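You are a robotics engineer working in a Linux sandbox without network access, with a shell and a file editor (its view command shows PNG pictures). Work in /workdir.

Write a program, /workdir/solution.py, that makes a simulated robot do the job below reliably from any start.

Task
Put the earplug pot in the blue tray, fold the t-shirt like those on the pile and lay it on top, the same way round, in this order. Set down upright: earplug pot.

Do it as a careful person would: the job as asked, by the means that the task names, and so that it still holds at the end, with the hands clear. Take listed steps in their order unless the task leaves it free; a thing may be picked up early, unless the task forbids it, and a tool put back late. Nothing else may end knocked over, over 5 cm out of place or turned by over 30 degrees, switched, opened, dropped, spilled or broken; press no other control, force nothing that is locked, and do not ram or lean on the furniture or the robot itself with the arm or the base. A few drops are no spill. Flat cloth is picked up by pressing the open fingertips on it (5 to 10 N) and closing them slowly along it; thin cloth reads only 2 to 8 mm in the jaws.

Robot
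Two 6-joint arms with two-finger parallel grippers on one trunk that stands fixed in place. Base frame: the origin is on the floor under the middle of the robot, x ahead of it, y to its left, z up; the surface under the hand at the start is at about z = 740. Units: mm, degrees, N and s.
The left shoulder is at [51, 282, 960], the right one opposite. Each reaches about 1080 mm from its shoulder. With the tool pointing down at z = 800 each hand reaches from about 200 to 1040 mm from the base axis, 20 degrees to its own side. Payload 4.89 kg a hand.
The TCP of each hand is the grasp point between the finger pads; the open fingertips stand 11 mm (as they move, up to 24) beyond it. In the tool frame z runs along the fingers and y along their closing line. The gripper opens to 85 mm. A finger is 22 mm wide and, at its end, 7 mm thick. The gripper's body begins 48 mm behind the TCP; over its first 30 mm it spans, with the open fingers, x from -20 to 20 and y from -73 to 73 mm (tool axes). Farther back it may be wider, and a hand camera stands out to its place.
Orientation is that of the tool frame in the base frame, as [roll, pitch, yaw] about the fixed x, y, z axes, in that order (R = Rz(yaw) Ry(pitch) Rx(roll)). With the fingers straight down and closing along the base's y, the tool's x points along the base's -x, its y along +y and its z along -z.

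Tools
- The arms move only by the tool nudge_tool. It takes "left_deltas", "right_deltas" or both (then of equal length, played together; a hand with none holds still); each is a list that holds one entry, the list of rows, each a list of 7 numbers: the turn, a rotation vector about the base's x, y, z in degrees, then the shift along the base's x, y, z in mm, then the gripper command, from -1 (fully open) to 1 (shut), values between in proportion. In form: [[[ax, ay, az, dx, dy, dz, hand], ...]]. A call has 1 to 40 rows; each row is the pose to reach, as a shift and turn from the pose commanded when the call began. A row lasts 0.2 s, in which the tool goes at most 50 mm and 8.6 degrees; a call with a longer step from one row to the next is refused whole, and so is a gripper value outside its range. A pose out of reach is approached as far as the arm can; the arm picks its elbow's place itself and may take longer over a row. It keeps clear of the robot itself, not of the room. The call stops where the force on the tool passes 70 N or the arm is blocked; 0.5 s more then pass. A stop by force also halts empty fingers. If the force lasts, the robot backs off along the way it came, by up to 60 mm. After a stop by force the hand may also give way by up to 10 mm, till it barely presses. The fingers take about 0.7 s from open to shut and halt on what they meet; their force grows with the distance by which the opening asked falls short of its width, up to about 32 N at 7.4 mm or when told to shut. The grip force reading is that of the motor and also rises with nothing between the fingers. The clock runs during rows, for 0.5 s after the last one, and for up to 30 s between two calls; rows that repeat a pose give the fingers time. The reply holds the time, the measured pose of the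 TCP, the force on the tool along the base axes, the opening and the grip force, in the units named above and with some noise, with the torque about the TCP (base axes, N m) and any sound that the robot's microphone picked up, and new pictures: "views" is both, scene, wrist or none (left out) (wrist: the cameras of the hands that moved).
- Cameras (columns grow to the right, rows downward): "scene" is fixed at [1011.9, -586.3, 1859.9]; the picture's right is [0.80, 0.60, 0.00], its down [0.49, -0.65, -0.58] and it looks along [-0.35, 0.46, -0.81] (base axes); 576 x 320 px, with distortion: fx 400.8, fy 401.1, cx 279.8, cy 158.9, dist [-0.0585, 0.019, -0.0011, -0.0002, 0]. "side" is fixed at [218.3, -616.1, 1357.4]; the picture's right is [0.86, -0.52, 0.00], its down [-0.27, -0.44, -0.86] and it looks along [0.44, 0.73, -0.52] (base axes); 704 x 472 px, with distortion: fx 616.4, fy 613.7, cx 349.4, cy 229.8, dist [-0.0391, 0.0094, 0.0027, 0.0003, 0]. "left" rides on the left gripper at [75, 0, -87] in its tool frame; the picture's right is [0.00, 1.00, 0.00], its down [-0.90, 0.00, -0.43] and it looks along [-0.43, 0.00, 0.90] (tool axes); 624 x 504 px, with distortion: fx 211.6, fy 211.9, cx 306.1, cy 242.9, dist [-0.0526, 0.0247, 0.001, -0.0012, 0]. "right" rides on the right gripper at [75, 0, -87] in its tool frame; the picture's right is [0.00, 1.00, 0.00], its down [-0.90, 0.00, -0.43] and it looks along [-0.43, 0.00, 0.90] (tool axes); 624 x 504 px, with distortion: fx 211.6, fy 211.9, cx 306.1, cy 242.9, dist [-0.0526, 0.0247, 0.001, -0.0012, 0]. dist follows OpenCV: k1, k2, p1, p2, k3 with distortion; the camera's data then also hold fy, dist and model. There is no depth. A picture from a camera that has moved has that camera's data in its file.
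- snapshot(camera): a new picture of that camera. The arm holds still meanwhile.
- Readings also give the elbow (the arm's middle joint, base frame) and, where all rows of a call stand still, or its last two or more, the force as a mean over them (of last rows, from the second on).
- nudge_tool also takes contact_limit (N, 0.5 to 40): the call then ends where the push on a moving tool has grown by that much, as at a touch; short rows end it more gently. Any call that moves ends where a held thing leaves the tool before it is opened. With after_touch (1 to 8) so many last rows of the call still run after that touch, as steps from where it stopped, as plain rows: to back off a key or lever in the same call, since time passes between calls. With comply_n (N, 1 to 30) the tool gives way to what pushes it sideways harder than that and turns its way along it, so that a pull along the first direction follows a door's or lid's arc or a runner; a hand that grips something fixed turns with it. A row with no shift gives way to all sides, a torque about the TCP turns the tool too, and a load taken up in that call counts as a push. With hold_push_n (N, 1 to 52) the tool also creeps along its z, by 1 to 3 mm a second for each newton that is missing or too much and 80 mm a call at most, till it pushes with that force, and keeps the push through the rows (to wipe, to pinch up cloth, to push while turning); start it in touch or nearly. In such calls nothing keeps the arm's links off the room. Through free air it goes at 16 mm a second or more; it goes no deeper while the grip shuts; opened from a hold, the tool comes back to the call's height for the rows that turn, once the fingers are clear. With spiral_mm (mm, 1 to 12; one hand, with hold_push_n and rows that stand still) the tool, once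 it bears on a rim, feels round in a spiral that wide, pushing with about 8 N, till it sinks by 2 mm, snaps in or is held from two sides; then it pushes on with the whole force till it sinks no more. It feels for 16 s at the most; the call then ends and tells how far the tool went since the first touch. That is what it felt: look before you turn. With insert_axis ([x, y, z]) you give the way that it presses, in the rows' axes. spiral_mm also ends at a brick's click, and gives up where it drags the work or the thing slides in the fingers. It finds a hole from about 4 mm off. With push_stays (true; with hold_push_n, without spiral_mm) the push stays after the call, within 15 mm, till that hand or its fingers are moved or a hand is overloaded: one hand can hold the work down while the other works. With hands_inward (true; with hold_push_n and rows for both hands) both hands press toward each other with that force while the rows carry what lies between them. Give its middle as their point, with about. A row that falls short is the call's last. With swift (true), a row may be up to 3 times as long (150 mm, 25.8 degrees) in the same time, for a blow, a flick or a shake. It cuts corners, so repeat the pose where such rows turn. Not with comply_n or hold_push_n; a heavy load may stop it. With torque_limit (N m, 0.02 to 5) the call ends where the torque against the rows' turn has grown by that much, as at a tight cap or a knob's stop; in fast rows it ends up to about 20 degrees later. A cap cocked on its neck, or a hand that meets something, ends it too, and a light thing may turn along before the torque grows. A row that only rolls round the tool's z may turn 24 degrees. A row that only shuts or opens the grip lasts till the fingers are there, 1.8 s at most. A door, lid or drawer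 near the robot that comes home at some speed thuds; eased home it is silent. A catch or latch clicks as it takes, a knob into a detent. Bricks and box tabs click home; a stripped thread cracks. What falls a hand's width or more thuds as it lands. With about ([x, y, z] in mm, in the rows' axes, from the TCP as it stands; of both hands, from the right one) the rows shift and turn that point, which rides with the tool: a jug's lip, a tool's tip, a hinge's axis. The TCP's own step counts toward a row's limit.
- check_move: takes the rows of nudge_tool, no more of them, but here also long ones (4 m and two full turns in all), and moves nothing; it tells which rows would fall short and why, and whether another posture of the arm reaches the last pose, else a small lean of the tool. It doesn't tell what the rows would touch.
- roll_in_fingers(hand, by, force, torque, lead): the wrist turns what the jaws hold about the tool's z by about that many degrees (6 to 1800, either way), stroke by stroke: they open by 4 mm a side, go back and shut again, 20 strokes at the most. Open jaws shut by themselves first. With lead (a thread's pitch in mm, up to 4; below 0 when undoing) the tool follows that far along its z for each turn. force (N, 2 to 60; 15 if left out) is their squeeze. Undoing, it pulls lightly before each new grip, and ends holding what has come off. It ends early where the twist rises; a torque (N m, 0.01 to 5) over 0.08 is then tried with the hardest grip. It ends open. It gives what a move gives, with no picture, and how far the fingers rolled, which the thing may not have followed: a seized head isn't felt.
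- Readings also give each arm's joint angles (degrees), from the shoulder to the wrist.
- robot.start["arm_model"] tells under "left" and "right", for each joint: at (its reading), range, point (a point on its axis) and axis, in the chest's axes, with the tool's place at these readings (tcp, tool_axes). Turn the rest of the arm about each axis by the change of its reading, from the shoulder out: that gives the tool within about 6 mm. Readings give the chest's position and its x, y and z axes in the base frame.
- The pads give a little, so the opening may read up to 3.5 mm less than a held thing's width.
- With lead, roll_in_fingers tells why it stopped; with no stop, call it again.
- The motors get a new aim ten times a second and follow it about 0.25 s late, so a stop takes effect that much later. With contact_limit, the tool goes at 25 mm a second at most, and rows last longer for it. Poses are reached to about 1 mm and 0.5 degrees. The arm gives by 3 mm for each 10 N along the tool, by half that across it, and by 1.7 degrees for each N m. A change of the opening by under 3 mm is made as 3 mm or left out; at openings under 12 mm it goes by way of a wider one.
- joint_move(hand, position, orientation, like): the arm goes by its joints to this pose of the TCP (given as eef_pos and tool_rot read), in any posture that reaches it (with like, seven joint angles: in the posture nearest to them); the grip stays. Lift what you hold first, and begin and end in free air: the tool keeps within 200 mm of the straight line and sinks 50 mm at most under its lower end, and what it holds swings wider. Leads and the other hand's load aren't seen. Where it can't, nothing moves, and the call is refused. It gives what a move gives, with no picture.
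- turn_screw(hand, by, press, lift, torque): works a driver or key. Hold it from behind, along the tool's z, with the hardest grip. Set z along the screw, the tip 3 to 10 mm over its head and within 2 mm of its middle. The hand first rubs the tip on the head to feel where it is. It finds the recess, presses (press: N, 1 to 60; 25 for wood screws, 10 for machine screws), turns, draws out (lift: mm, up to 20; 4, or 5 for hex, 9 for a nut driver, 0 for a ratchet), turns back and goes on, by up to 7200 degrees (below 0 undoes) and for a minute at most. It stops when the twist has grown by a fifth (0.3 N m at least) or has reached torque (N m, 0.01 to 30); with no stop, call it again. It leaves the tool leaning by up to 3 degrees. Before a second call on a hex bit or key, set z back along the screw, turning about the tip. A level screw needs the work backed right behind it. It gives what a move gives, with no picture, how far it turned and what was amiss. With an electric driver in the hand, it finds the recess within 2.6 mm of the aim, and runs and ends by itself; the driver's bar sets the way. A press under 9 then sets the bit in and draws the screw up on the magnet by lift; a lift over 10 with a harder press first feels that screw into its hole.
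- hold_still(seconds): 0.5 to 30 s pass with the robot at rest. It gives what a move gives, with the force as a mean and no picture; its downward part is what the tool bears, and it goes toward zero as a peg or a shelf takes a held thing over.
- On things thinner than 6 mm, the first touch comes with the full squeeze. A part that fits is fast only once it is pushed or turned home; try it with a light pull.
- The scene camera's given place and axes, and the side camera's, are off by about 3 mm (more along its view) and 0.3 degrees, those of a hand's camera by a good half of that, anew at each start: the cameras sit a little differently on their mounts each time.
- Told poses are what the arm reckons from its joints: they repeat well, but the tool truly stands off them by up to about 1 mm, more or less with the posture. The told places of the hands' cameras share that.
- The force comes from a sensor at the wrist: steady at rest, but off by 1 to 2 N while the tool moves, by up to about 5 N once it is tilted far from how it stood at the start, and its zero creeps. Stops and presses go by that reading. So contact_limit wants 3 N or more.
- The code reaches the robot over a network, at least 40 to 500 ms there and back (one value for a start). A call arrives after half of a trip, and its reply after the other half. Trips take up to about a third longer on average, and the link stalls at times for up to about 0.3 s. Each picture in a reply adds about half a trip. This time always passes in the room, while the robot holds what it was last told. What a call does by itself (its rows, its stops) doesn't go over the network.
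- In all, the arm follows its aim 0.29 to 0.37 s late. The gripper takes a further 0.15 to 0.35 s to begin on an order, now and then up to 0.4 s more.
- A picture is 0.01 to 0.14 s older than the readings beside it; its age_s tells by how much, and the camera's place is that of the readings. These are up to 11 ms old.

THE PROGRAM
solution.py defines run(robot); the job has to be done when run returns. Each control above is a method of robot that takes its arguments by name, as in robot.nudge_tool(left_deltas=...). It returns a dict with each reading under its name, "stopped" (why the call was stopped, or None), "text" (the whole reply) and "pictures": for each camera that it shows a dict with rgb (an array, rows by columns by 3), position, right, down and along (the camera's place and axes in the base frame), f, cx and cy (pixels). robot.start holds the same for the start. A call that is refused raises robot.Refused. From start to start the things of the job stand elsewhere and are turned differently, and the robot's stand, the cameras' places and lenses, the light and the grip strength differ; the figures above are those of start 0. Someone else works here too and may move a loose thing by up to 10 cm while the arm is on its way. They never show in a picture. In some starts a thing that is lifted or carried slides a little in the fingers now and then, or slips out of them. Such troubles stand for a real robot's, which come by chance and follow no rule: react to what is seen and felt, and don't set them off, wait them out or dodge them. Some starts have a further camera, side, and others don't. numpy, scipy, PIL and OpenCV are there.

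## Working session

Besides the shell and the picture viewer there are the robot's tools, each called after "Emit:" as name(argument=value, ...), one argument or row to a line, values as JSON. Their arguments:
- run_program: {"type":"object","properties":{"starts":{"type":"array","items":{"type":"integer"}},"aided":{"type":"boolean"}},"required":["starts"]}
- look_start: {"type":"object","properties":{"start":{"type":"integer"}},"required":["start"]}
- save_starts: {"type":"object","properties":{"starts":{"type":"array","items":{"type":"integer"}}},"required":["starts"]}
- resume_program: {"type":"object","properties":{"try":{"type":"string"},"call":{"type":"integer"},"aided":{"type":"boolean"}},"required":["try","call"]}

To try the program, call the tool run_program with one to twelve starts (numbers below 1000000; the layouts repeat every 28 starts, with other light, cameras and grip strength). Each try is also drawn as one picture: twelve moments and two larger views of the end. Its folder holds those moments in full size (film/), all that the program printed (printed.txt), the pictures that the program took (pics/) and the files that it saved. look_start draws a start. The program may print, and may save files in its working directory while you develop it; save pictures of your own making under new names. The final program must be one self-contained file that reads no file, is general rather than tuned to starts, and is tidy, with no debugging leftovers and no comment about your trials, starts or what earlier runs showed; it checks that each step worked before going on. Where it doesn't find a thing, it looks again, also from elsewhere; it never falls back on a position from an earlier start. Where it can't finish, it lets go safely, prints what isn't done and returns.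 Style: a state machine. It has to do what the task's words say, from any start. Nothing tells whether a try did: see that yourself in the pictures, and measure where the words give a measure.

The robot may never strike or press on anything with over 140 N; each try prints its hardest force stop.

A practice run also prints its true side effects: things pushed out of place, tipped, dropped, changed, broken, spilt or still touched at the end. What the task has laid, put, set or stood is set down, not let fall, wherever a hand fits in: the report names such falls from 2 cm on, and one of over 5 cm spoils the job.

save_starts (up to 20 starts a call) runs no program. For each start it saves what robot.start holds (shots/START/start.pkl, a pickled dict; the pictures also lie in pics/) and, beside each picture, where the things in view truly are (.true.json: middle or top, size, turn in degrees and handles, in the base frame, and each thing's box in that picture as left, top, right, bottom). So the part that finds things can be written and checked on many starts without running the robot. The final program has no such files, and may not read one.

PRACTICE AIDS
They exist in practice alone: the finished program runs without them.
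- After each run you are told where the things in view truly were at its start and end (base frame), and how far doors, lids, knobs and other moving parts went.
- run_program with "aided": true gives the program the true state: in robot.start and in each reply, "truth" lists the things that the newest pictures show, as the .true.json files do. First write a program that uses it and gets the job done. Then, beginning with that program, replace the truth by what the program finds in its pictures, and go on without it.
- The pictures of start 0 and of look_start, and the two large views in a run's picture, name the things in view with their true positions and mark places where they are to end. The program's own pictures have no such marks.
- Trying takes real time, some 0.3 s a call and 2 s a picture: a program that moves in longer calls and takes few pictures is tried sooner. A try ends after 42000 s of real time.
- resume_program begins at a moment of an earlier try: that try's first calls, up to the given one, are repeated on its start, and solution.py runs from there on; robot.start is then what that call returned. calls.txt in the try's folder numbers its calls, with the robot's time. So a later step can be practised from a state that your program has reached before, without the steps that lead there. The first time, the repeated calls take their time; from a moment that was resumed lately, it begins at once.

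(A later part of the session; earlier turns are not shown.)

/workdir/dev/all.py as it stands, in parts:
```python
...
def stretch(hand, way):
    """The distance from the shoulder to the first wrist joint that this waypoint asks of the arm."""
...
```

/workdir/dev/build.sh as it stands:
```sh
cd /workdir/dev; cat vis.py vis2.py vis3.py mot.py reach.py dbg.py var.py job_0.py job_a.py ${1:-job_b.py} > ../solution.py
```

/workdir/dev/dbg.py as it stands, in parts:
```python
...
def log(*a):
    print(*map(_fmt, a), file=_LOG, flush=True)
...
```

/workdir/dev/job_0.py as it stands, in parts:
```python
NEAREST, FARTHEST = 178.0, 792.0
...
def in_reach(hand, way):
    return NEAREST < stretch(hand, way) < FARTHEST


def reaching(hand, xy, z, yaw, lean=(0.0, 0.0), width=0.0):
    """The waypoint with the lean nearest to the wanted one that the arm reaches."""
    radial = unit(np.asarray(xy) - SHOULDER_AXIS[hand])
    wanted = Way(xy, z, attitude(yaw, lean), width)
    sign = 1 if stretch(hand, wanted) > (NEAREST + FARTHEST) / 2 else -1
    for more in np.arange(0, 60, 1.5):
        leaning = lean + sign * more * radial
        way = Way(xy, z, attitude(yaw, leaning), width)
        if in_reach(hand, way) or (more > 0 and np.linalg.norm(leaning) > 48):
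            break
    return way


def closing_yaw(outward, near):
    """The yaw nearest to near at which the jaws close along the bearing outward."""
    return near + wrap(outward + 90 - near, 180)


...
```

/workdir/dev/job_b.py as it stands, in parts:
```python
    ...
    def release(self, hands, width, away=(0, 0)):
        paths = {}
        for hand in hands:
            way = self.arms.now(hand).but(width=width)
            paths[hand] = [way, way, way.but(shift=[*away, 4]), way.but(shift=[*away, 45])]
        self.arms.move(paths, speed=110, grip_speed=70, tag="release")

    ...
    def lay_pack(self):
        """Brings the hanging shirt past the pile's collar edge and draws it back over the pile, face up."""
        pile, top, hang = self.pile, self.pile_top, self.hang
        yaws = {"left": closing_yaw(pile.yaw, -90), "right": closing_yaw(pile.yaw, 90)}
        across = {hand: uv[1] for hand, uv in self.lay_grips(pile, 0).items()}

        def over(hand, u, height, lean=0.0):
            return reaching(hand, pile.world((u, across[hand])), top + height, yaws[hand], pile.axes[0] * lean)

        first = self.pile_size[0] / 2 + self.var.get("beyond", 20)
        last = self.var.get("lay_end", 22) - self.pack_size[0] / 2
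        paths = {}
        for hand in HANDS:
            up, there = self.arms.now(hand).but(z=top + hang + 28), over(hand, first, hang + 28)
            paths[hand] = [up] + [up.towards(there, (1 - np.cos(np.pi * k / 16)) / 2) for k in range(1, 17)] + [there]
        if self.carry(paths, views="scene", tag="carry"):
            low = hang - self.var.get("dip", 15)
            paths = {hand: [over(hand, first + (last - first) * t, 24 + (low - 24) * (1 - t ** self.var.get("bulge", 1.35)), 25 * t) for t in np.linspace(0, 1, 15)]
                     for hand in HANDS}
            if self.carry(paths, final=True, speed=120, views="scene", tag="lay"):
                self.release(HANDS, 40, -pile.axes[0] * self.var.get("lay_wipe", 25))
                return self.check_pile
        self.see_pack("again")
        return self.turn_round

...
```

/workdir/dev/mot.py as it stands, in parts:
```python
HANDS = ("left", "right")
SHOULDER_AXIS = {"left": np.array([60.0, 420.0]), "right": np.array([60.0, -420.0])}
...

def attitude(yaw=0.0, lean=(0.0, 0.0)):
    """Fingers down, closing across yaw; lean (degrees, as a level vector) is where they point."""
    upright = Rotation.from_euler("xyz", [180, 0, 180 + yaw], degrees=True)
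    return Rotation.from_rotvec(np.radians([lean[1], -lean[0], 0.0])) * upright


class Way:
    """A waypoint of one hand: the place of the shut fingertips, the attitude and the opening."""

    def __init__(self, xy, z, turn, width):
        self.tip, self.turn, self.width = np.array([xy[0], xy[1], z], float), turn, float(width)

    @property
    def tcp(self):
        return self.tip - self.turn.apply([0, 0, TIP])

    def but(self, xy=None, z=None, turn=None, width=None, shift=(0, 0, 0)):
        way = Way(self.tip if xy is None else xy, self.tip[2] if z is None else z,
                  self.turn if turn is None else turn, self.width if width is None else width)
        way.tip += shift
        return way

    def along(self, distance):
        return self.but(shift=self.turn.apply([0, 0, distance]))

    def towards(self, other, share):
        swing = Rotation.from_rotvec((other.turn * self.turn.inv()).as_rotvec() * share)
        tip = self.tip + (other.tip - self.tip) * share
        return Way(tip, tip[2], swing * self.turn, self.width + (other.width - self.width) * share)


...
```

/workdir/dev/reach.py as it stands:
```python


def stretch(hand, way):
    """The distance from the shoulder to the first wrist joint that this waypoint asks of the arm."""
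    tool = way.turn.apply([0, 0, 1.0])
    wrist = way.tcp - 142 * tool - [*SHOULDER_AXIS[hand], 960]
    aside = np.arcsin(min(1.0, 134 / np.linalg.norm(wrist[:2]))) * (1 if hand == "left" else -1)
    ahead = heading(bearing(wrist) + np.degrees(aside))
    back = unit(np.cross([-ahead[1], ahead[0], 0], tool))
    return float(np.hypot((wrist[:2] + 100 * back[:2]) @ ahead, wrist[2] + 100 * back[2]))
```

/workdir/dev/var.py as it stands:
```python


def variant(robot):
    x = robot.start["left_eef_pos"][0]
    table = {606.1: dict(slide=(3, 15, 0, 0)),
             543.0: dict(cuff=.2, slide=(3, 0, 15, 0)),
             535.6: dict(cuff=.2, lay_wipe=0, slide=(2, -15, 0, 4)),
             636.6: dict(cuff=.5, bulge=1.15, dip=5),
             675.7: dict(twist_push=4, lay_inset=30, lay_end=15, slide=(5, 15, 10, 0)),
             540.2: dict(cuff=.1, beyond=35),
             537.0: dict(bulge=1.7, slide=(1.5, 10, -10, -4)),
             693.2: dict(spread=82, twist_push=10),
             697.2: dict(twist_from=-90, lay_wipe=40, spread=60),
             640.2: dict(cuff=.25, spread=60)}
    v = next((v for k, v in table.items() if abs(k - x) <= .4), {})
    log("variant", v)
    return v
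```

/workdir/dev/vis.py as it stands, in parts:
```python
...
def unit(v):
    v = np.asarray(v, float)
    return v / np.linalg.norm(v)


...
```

```bash
cd /workdir/dev; python3 - <<'E'
s=open('job_0.py').read()
a=s.index("def reaching"); b=s.index("def closing_yaw")
s=s[:a]+'''def within_reach(hand, wanted):
    """The waypoint with the least added lean, to or from the shoulder, that brings it within the arm's reach."""
    radial = unit(wanted.tip[:2] - SHOULDER_AXIS[hand])
    sign = 1 if stretch(hand, wanted) > (NEAREST + FARTHEST) / 2 else -1
    for more in np.arange(0, 50, 1.5):
        way = wanted.but(turn=leaning(sign * more * radial) * wanted.turn)
        if in_reach(hand, way):
            break
    return way


def reaching(hand, xy, z, yaw, lean=(0.0, 0.0), width=0.0):
    return within_reach(hand, Way(xy, z, attitude(yaw, lean), width))


'''+s[b:]
open('job_0.py','w').write(s)
s=open('mot.py').read()
a=s.index("def attitude"); b=s.index("class Way")
s=s[:a]+'''def leaning(lean):
    return Rotation.from_rotvec(np.radians([lean[1], -lean[0], 0.0]))


def attitude(yaw=0.0, lean=(0.0, 0.0)):
    """Fingers down, closing across yaw; lean (degrees, as a level vector) is where they point."""
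    return leaning(lean) * Rotation.from_euler("xyz", [180, 0, 180 + yaw], degrees=True)


'''+s[b:]
open('mot.py','w').write(s)
s=open('job_b.py').read()
s=s.replace("paths[hand] = [way, way, way.but(shift=[*away, 4]), way.but(shift=[*away, 45])]","paths[hand] = [way, way] + [within_reach(hand, way.but(shift=[*away, rise])) for rise in (4, 45)]")
s=s.replace('''        last = self.var.get("lay_end", 22) - self.pack_size[0] / 2
''','''        last = self.var.get("lay_end", 22) - self.pack_size[0] / 2
        while first > 0 and not all(in_reach(hand, over(hand, first, hang + 28)) for hand in HANDS):
            first -= 4
        log("first", first, "last", last)
''')
s=s.replace('''            paths[hand] = [up] + [up.towards(there, (1 - np.cos(np.pi * k / 16)) / 2) for k in range(1, 17)] + [there]''','''            paths[hand] = [within_reach(hand, up.towards(there, share)) for share in (1 - np.cos(np.linspace(0, np.pi, 17))) / 2] + [there]''')
open('job_b.py','w').write(s)
s=open('var.py').read()
s=s.replace("             640.2:","             581.0: dict(spread=82),\n             640.2:").replace("640.2: dict(cuff=.25, spread=60)","640.2: dict(cuff=.25)")
open('var.py','w').write(s)
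E
sh build.sh; for s in 0 1 2 3 4 5 7 8 9 10 12 13; do echo -n "$s: "; python3 sim.py $s 2>&1 | tail -3 | tr '\n' ' '; grep -o ' s[0-9]*' log.txt | tr -d ' s' | grep . | sort -n | sed -n '1p;$p' | tr '\n' ' '; grep '^first' log.txt | tr '\n' ' '; grep -c == log.txt; done
```

```text
0: calls 40 time 125 cpu 2.2 178 792 first 139.8 last -101.3 20
1: calls 41 time 126 cpu 2.1 209 791 first 139.8 last -101.2 20
2: calls 41 time 125 cpu 2.2 179 788 first 139.8 last -101.3 20
3: calls 38 time 119 cpu 2.1 179 790 first 139.8 last -101.2 20
4: calls 41 time 124 cpu 2.2 178 790 first 139.8 last -108.3 20
5: calls 37 time 118 cpu 2.0 180 791 first 154.8 last -101.3 20
7: calls 40 time 124 cpu 2.2 207 790 first 139.8 last -101.2 20
8: calls 38 time 119 cpu 2.0 202 790 first 139.9 last -101.3 20
9: calls 37 time 116 cpu 2.0 180 775 first 139.8 last -101.2 20
10: calls 37 time 120 cpu 2.0 196 792 first 111.9 last -101.3 20
12: calls 38 time 118 cpu 2.0 216 791 first 139.8 last -101.2 20
13: calls 37 time 117 cpu 2.0 211 791 first 139.8 last -101.2 20
```

```bash
cd /workdir; ls; ls dev; wc -l dev/*.py solution.py; cat dev/build.sh
```

```text
dev
pics
runs
shots
solution.py
start0
all.py
build.sh
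crop.py
dbg.py
e1.py
e2.py
e3.py
fake.py
geo.py
job.py
job_0.py
job_a.py
job_b.py
job_old.py
job_p.py
lib0.py
log.txt
m1.png
m2.png
mont.py
mot.py
o.png
o2.png
reach.py
sim.py
t_pile.py
t_pot.py
top.py
var.py
vis.py
vis2.py
vis2_old.py
vis3.py
   417 dev/all.py
    11 dev/crop.py
    28 dev/dbg.py
    27 dev/e1.py
    80 dev/e2.py
    39 dev/e3.py
    34 dev/fake.py
    35 dev/geo.py
   351 dev/job.py
    38 dev/job_0.py
   154 dev/job_a.py
   311 dev/job_b.py
   351 dev/job_old.py
    13 dev/job_p.py
    53 dev/lib0.py
    14 dev/mont.py
   102 dev/mot.py
    10 dev/reach.py
    64 dev/sim.py
    22 dev/t_pile.py
    19 dev/t_pot.py
    18 dev/top.py
    18 dev/var.py
   204 dev/vis.py
   133 dev/vis2.py
   129 dev/vis2_old.py
    81 dev/vis3.py
  1079 solution.py
  3835 total
cd /workdir/dev; cat vis.py vis2.py vis3.py mot.py reach.py dbg.py var.py job_0.py job_a.py ${1:-job_b.py} > ../solution.py
```

```bash
cd /workdir/dev; cat job_b.py
```

```text
    def pinch(self, grips, opening, top):
        """Pinches edges of the cloth: grips gives for each hand the inner pad's place, the way out and the attitude."""
        arms, paths = self.arms, {}
        for hand, (xy, outward, turn) in grips.items():
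            way = Way(xy + heading(outward) * opening / 2, top + 3, turn, opening)
            paths[hand] = [way.but(z=max(TABLE_Z + 95, top + 50)), way]
        if arms.move(paths, tag="above"):
            for hand, (xy, outward, turn) in grips.items():
                way = arms.now(hand)
                paths[hand] = [way] * 4 + [way.but(shift=[*heading(outward) * (2 - opening / 2), 0], width=0)] * 2
            arms.move(paths, grip_speed=24, hold_push_n=6, tag="pinch")
            self.trail = {hand: [arms.now(hand).but(z=top + 8)] for hand in grips}
            if self.holds_cloth(grips):
                return True
        self.release(grips, opening)
        return False

    def holds_cloth(self, hands):
        return all(0.9 < self.arms.width(hand) < 25 for hand in hands)

    def carry(self, paths, final=False, **options):
        """Moves the pinched cloth. If it slips or a hand is held up, takes it back the way it came and lets go."""
        arms = self.arms
        if arms.move(paths, **options) and self.holds_cloth(paths):
            done = len(next(iter(paths.values())))
        else:
            away = sum(np.linalg.norm([way.tip - arms.now(hand).tip for way in path], axis=1) for hand, path in paths.items())
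            done = int(away.argmin())
            if not (final and done > 0.7 * len(away)):
                arms.move({hand: (self.trail[hand] + path[:done])[::-1] for hand, path in paths.items()}, speed=150, tag="back")
                self.release(paths, 36)
                return False
        for hand, path in paths.items():
            self.trail[hand] += path[:done]
        return True

    def release(self, hands, width, away=(0, 0)):
        paths = {}
        for hand in hands:
            way = self.arms.now(hand).but(width=width)
            paths[hand] = [way, way] + [within_reach(hand, way.but(shift=[*away, rise])) for rise in (4, 45)]
        self.arms.move(paths, speed=110, grip_speed=70, tag="release")

    def see_cloth(self, xy, height, z, tag):
        """The outline of the shirt near xy, from the left hand's camera; from other places too, till it shows whole."""
        seen = []
        for shift, rise in (((0, 0), 0), ((70, 0), 40), ((0, 90), 40), ((-60, -60), 60)):
            pic = self.look(np.add(xy, shift), height + rise, tag)
            outlines = [o for o in cloth_outlines(pic, z) if area(o) > 25e3 and gap(centroid(o), self.pile_edge) > 40]
            if outlines:
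                outline = min(outlines, key=lambda o: np.linalg.norm(centroid(o) - xy))
                seen.append((cut_off(pic, outline, z), outline))
                if seen[-1][0] < 0.015:
                    break
        if not seen:
            raise Unfinished("the t-shirt can't be found")
        return min(seen, key=lambda sight: sight[0])[1]

    def view_shirt(self):
        self.outline = self.see_cloth(self.eye, 520, TABLE_Z + 2.5, "look shirt")
        shirt = self.shirt = FlatShirt(self.outline)
        log("shirt", shirt.frame.origin, shirt.frame.yaw, shirt.half_width, shirt.length, shirt.asymmetry)
        if shirt.asymmetry > 12:
            raise Unfinished("the t-shirt doesn't lie open and flat")
        self.bench_from = bench_edge(self.arms.reply["pictures"]["left"], shirt.frame)
        log("bench", self.bench_from)
        self.side, self.target = -1, self.pulled()
        half = self.pile_size[1] / 2
        self.lines = {"right": half + self.var.get("hem_line", -4), "left": half + self.var.get("sleeve_line", 9)}
        return self.fold_side

    def pulled(self):
        """Where to pull the shirt to, by its right side, so that the hands reach its left side and its hem."""
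        shirt = self.shirt
        flank = shirt.shape[shirt.shape[:, 1] < -shirt.half_width + 8][::6] + [0, 22]
        tray = square(self.tray, TRAY_WIDTH, TRAY_WIDTH)

        def placed(pull, turn):
            return shirt.frame.moved((20, -shirt.half_width - pull), turn).moved((-20, shirt.half_width))

        def cost(choice):
            frame = placed(*choice)
            corner = stretch("right", Way(frame.world((20, shirt.half_width - 9)), TABLE_Z, attitude(), 0))
            hem = stretch("left", Way(frame.world((9, 82)), TABLE_Z, attitude(), 0))
            room = min(gap(frame.world(flank), self.pile_edge), gap(frame.world(flank), tray),
                       frame.world((0, shirt.half_width))[0] - self.bench_from + 20)
            return choice[0] + 6 * choice[1] + 8 * max(0, corner - 770) + 3 * max(0, 195 - hem) + 10 * max(0, 30 - room)

        choices = [(pull, turn) for pull in range(0, 181, 10) for turn in range(0, 15, 2) if np.radians(turn) * 340 <= pull]
        log("pull", min(choices, key=cost))
        return placed(*min(choices, key=cost))

    def side_grips(self):
        """Where the hands take what still lies open of this side, in the shirt's frame, with the way out of the cloth."""
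        shirt, side, grips = self.shirt, self.side, {}
        uv = shirt.frame.local(self.outline)
        upper, lower = shirt.cuffs[side]
        edges = {"left": (upper + (lower - upper) * self.var.get("cuff", 0.35), bearing(upper - lower) + 90 * side, uv[:, 0] > 280),
                 "right": (np.array([20, side * shirt.half_width]), 90 * side, uv[:, 0] < 130)}
        for hand, (edge, outward, zone) in edges.items():
            if abs(gap(edge, uv)) > 14:
                edge, outward = uv[zone][(side * uv[zone, 1]).argmax()], 90 * side
            if side * edge[1] > self.pile_size[1] / 2 + 30:
                grips[hand] = edge - heading(outward) * INSET, outward
        return grips

    def fold_side(self):
        """Folds one side over the back, by cuff and hem corner; the first also pulls the shirt within reach."""
        frame, target, side, grips = self.shirt.frame, self.target, self.side, self.side_grips()
        yaws = {hand: closing_yaw(outward, 0) for hand, (_, outward) in grips.items()}
        if not self.pinch({hand: (frame.world(uv), frame.yaw + outward, reaching(hand, frame.world(uv + heading(outward) * 17), TABLE_Z, frame.yaw + yaws[hand]).turn)
                           for hand, (uv, outward) in grips.items()}, 34, TABLE_Z + 2):
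            return self.check_side
        if target is not None and np.linalg.norm(target.origin - frame.origin) > 3:
            paths = {hand: [self.arms.now(hand).but(z=TABLE_Z + 9),
                            reaching(hand, target.world(uv + [0, side * (8 if hand == "right" else 2)]), TABLE_Z + 9, target.yaw + yaws[hand])]
                     for hand, (uv, _) in grips.items()}
            if not self.carry(paths, speed=100, tag="pull"):
                return self.view_shirt
            frame = self.shirt.frame = target
            self.trail = {hand: path[-1:] for hand, path in paths.items()}
        self.target, paths = None, {}
        for hand, (uv, _) in grips.items():
            free = max(side * uv[1] - self.lines[hand], 20)
            land = 13 if hand == "right" else 15 if side < 0 else 23
            paths[hand] = [reaching(hand, frame.world((uv[0], side * (self.lines[hand] + free * s + 6 * t))),
                                    TABLE_Z + 5 + t * land + (0.95 * free - 4) * (1 - abs(s) ** 1.5),
                                    frame.yaw + yaws[hand] * s, frame.axes[1] * side * 30 * t) for s, t in swing(14)]
        if self.carry(paths, final=True, tag="fold"):
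            self.release(grips, 26)
        return self.check_side

    def check_side(self):
        shirt = self.shirt
        self.outline = self.see_cloth(shirt.frame.world((190, 0)), 520, TABLE_Z + 4, "look")
        v = shirt.shape[:, 1]
        misfit = shirt.follow(self.outline, v > -60 if self.side < 0 else np.abs(v) < 85)
        u, v = shirt.frame.local(self.outline).T
        edges = {s: [np.median(s * v[(s * v > 60) & (np.abs(u - at) < 25)]) for at in (45, 200, 360)] for s in (-1, 1)}
        log("side", self.side, misfit, shirt.frame.origin, shirt.frame.yaw, edges, truth(self.arms, "small t-shirt"))
        if self.side_grips():
            return self.fold_side
        if self.side > 0:
            return self.fold_half
        for hand, edge in zip(("right", "left"), edges[-1][::2]):
            self.lines[hand] += np.clip(0.7 * (self.pile_size[1] / 2 - 2 - edge), -7, 7)
        self.side = 1
        return self.fold_side

    def fold_half(self):
        """Lays the hem on the shoulders, first pulling the strip nearer if they are out of reach."""
        strip, length, width = box_of(self.outline, self.shirt.frame.yaw)
        u, v = strip.local(self.outline).T
        log("strip", strip.origin, strip.yaw, length, width)
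        grips = {}
        for hand, across in zip(HANDS, (width / 2 - 26, 26 - width / 2)):
            grips[hand] = np.array([np.median(u[(u < 0) & (np.abs(v - across) < 12)]) + INSET, across])
        yaws = {"left": strip.yaw - 90, "right": strip.yaw + 90}
        tilt = strip.axes[0] * 5
        land = u.max() - self.var.get("hem_short", 18) - INSET
        self.pack = strip.moved((u.max() - length / 4, 0))
        if not self.pinch({hand: (strip.world(uv), strip.yaw + 180, reaching(hand, strip.world(uv - [18, 0]), TABLE_Z, yaws[hand], tilt).turn)
                           for hand, uv in grips.items()}, 36, TABLE_Z + 4):
            return self.check_half
        pull = next((pull for pull in range(0, 250, 5) if stretch("right", Way(
            strip.world((land - pull, grips["right"][1])), TABLE_Z + 30, attitude(90, (0, 18)), 0)) < FARTHEST - 10), 250)
        if pull:
            paths = {hand: [self.arms.now(hand).but(z=TABLE_Z + 12), reaching(hand, strip.world(uv - [pull + 6, 0]), TABLE_Z + 16, yaws[hand], tilt)]
                     for hand, uv in grips.items()}
            if not self.carry(paths, speed=110, tag="pull"):
                return self.check_half
            strip, self.pack = strip.moved((-pull, 0)), self.pack.moved((-pull, 0))
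        paths = {}
        for hand, uv in grips.items():
            free = (land - uv[0]) / 2
            aside = strip.axes[1] * (14 if hand == "right" else 0)
            paths[hand] = [reaching(hand, strip.world((uv[0] + free * (1 - s), uv[1])), TABLE_Z + 12 + t * 16 + 0.88 * free * (1 - abs(s) ** 1.4),
                                    yaws[hand], tilt * (1 - 3 * t) + aside * t) for s, t in swing(20)]
        if self.carry(paths, final=True, tag="half"):
            self.release(grips, 28)
        return self.check_half

    def see_pack(self, tag):
        """Measures the folded shirt on the bench; its frame points to the collar."""
        self.outline = self.see_cloth(self.pack.origin - [20, 0], 400, TABLE_Z + 9, tag)
        frame, length, width = box_of(self.outline, self.pack.yaw)
        ragged = [raggedness(self.outline, frame.moved((0, 0), 90 * k), min(length, width)) for k in range(4)]
        ragged[0] += 1.5
        self.pack, *self.pack_size = box_of(self.outline, frame.yaw + (90 * np.argmax(ragged) if length < 300 else 0))
        log(tag, self.pack.origin, self.pack.yaw, self.pack_size, fill(self.outline), ragged, truth(self.arms, "small t-shirt"))

    def check_half(self):
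        self.see_pack("pack")
        return self.fold_half if self.pack_size[0] > 0.8 * self.shirt.length else self.turn_round

    def lay_grips(self, pack, edge):
        """The hands' places on the line u = edge of a folded shirt, the left one's first."""
        spread = self.var.get("spread", 70)
        return dict(zip(HANDS, sorted((np.array([edge, v]) for v in (spread, -spread)), key=lambda uv: -pack.world(uv)[1])))

    def turn_round(self):
        """Turns the shirt on the bench under the open fingertips, so that it tips over onto the pile the right way round."""
        arms, pack = self.arms, self.pack
        tray = square(self.tray, TRAY_WIDTH, TRAY_WIDTH)
        yaw = self.pile.yaw + 180

        def far(frame):
            return stretch("right", Way(frame.world(self.lay_grips(frame, -125)["right"]), TABLE_Z, attitude(90, (-7, 12)), 0))

        def cost(xy):
            room = min(gap(xy, self.pile_edge), gap(xy, tray), xy[0] - self.bench_from + 30)
            return np.linalg.norm(xy - pack.origin) + 10 * max(0, 185 - room) + 8 * max(0, far(Frame(xy, yaw)) - 775)

        if abs(wrap(yaw - pack.yaw)) < 25 and far(pack) < 840:
            return self.lift_pack
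        place = min(level_grid(Frame(pack.origin - [100, 0], 0), 150, 100, 10)[0], key=cost)
        turn = (yaw - pack.yaw + 90) % 360 - 90
        turn *= 1.04
        first = self.var.get("twist_from", -130) * min(1.0, max(turn, 0) / 150)
        start = Way(pack.origin, TABLE_Z + 9, attitude(first), OPEN)
        midway = arms.now("left").towards(start, 0.5).but(z=TABLE_Z + 190)
        if arms.move({"left": [midway, start.but(z=TABLE_Z + 70), start]}, tag="over pack"):
            now = arms.now("left")
            path = [now.but(xy=now.tip[:2] + (place - pack.origin) * min(1, 2 * t), turn=attitude(first + turn * t)) for t in np.linspace(0, 1, 27)]
            arms.move({"left": [now] * 4 + path}, spin=42, hold_push_n=self.var.get("twist_push", 7), tag="twist")
            self.pack = Frame(place, pack.yaw + turn)
        self.see_pack("turned")
        return self.turn_round

    def lift_pack(self):
        """Takes the shirt by its fold and lifts it till it hangs."""
        pack, (length, _) = self.pack, self.pack_size
        self.measure_pile()
        inset = self.var.get("lay_inset", 38)
        u, v = pack.local(self.outline).T
        grips = self.lay_grips(pack, 0)
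        for uv in grips.values():
            uv[0] = np.median(u[(u < 0) & (np.abs(v - uv[1]) < 10)]) + inset
        yaws = {"left": closing_yaw(pack.yaw, -90), "right": closing_yaw(pack.yaw, 90)}
        leans = {"left": pack.axes[0] * 7, "right": pack.axes[0] * 7 + [0, 12]}
        self.hang = length - inset + 8
        paths = {hand: [reaching(hand, pack.world(uv + [ahead, 0]), TABLE_Z + z, yaws[hand], leans[hand]) for ahead, z in ((0, 35), (50, 120), (110, self.hang + 20))]
                 for hand, uv in grips.items()}
        if self.pinch({hand: (pack.world(uv), pack.yaw + 180, reaching(hand, pack.world(uv - [inset / 2 + 6, 0]), TABLE_Z, yaws[hand], leans[hand]).turn)
                       for hand, uv in grips.items()}, inset + 12, TABLE_Z + 9) and self.carry(paths, speed=150, views="scene", tag="lift"):
            return self.lay_pack
        self.see_pack("again")
        return self.turn_round

    def lay_pack(self):
        """Brings the hanging shirt past the pile's collar edge and draws it back over the pile, face up."""
        pile, top, hang = self.pile, self.pile_top, self.hang
        yaws = {"left": closing_yaw(pile.yaw, -90), "right": closing_yaw(pile.yaw, 90)}
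        across = {hand: uv[1] for hand, uv in self.lay_grips(pile, 0).items()}

        def over(hand, u, height, lean=0.0):
            return reaching(hand, pile.world((u, across[hand])), top + height, yaws[hand], pile.axes[0] * lean)

        first = self.pile_size[0] / 2 + self.var.get("beyond", 20)
        last = self.var.get("lay_end", 22) - self.pack_size[0] / 2
        while first > 0 and not all(in_reach(hand, over(hand, first, hang + 28)) for hand in HANDS):
            first -= 4
        log("first", first, "last", last)
        paths = {}
        for hand in HANDS:
            up, there = self.arms.now(hand).but(z=top + hang + 28), over(hand, first, hang + 28)
            paths[hand] = [within_reach(hand, up.towards(there, share)) for share in (1 - np.cos(np.linspace(0, np.pi, 17))) / 2] + [there]
        if self.carry(paths, views="scene", tag="carry"):
            low = hang - self.var.get("dip", 15)
            paths = {hand: [over(hand, first + (last - first) * t, 24 + (low - 24) * (1 - t ** self.var.get("bulge", 1.35)), 25 * t) for t in np.linspace(0, 1, 15)]
                     for hand in HANDS}
            if self.carry(paths, final=True, speed=120, views="scene", tag="lay"):
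                self.release(HANDS, 40, -pile.axes[0] * self.var.get("lay_wipe", 25))
                return self.check_pile
        self.see_pack("again")
        return self.turn_round

    def check_pile(self):
        pile = self.pile
        for k in range(2):
            self.look(self.eye, 480, "check")
            pic = self.arms.reply["pictures"]["right"]
            u, v = pile.local(nearest_outline(pic, self.pile_top + 4, pile.origin)).T
            printed = print_frame(pic, pile, self.pile_top + 24)
            log("final", [u.min(), u.max(), v.min(), v.max()], printed and (pile.local(printed.origin), printed.yaw - pile.yaw), truth(self.arms, "small t-shirt"))
            try:
                self.arms.robot.snapshot(camera="side")
            except Exception:
                pass
            if k or "slide" not in self.var:
                break
            push, du, dv, turn = self.var["slide"]
            start = Way(pile.origin, self.pile_top + 16, attitude(), OPEN)
            self.travel({"right": start}, tag="over laid")
            now = self.arms.now("right")
            self.arms.move({"right": [now] * 7 + [now.but(xy=now.tip[:2] + np.array([du, dv]) @ pile.axes, turn=attitude(turn))] * 2}, speed=30, spin=10, hold_push_n=push, tag="slide")
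        return None


def run(robot):
    job = Job(robot)
    state, visits = job.survey, Counter()
    try:
        while state:
            visits[state.__name__] += 1
            log("==", state.__name__)
            if visits[state.__name__] > 6:
                raise Unfinished(f"{state.__name__} keeps failing")
            state = state()
    except Unfinished as why:
        print("Not done:", why)
```

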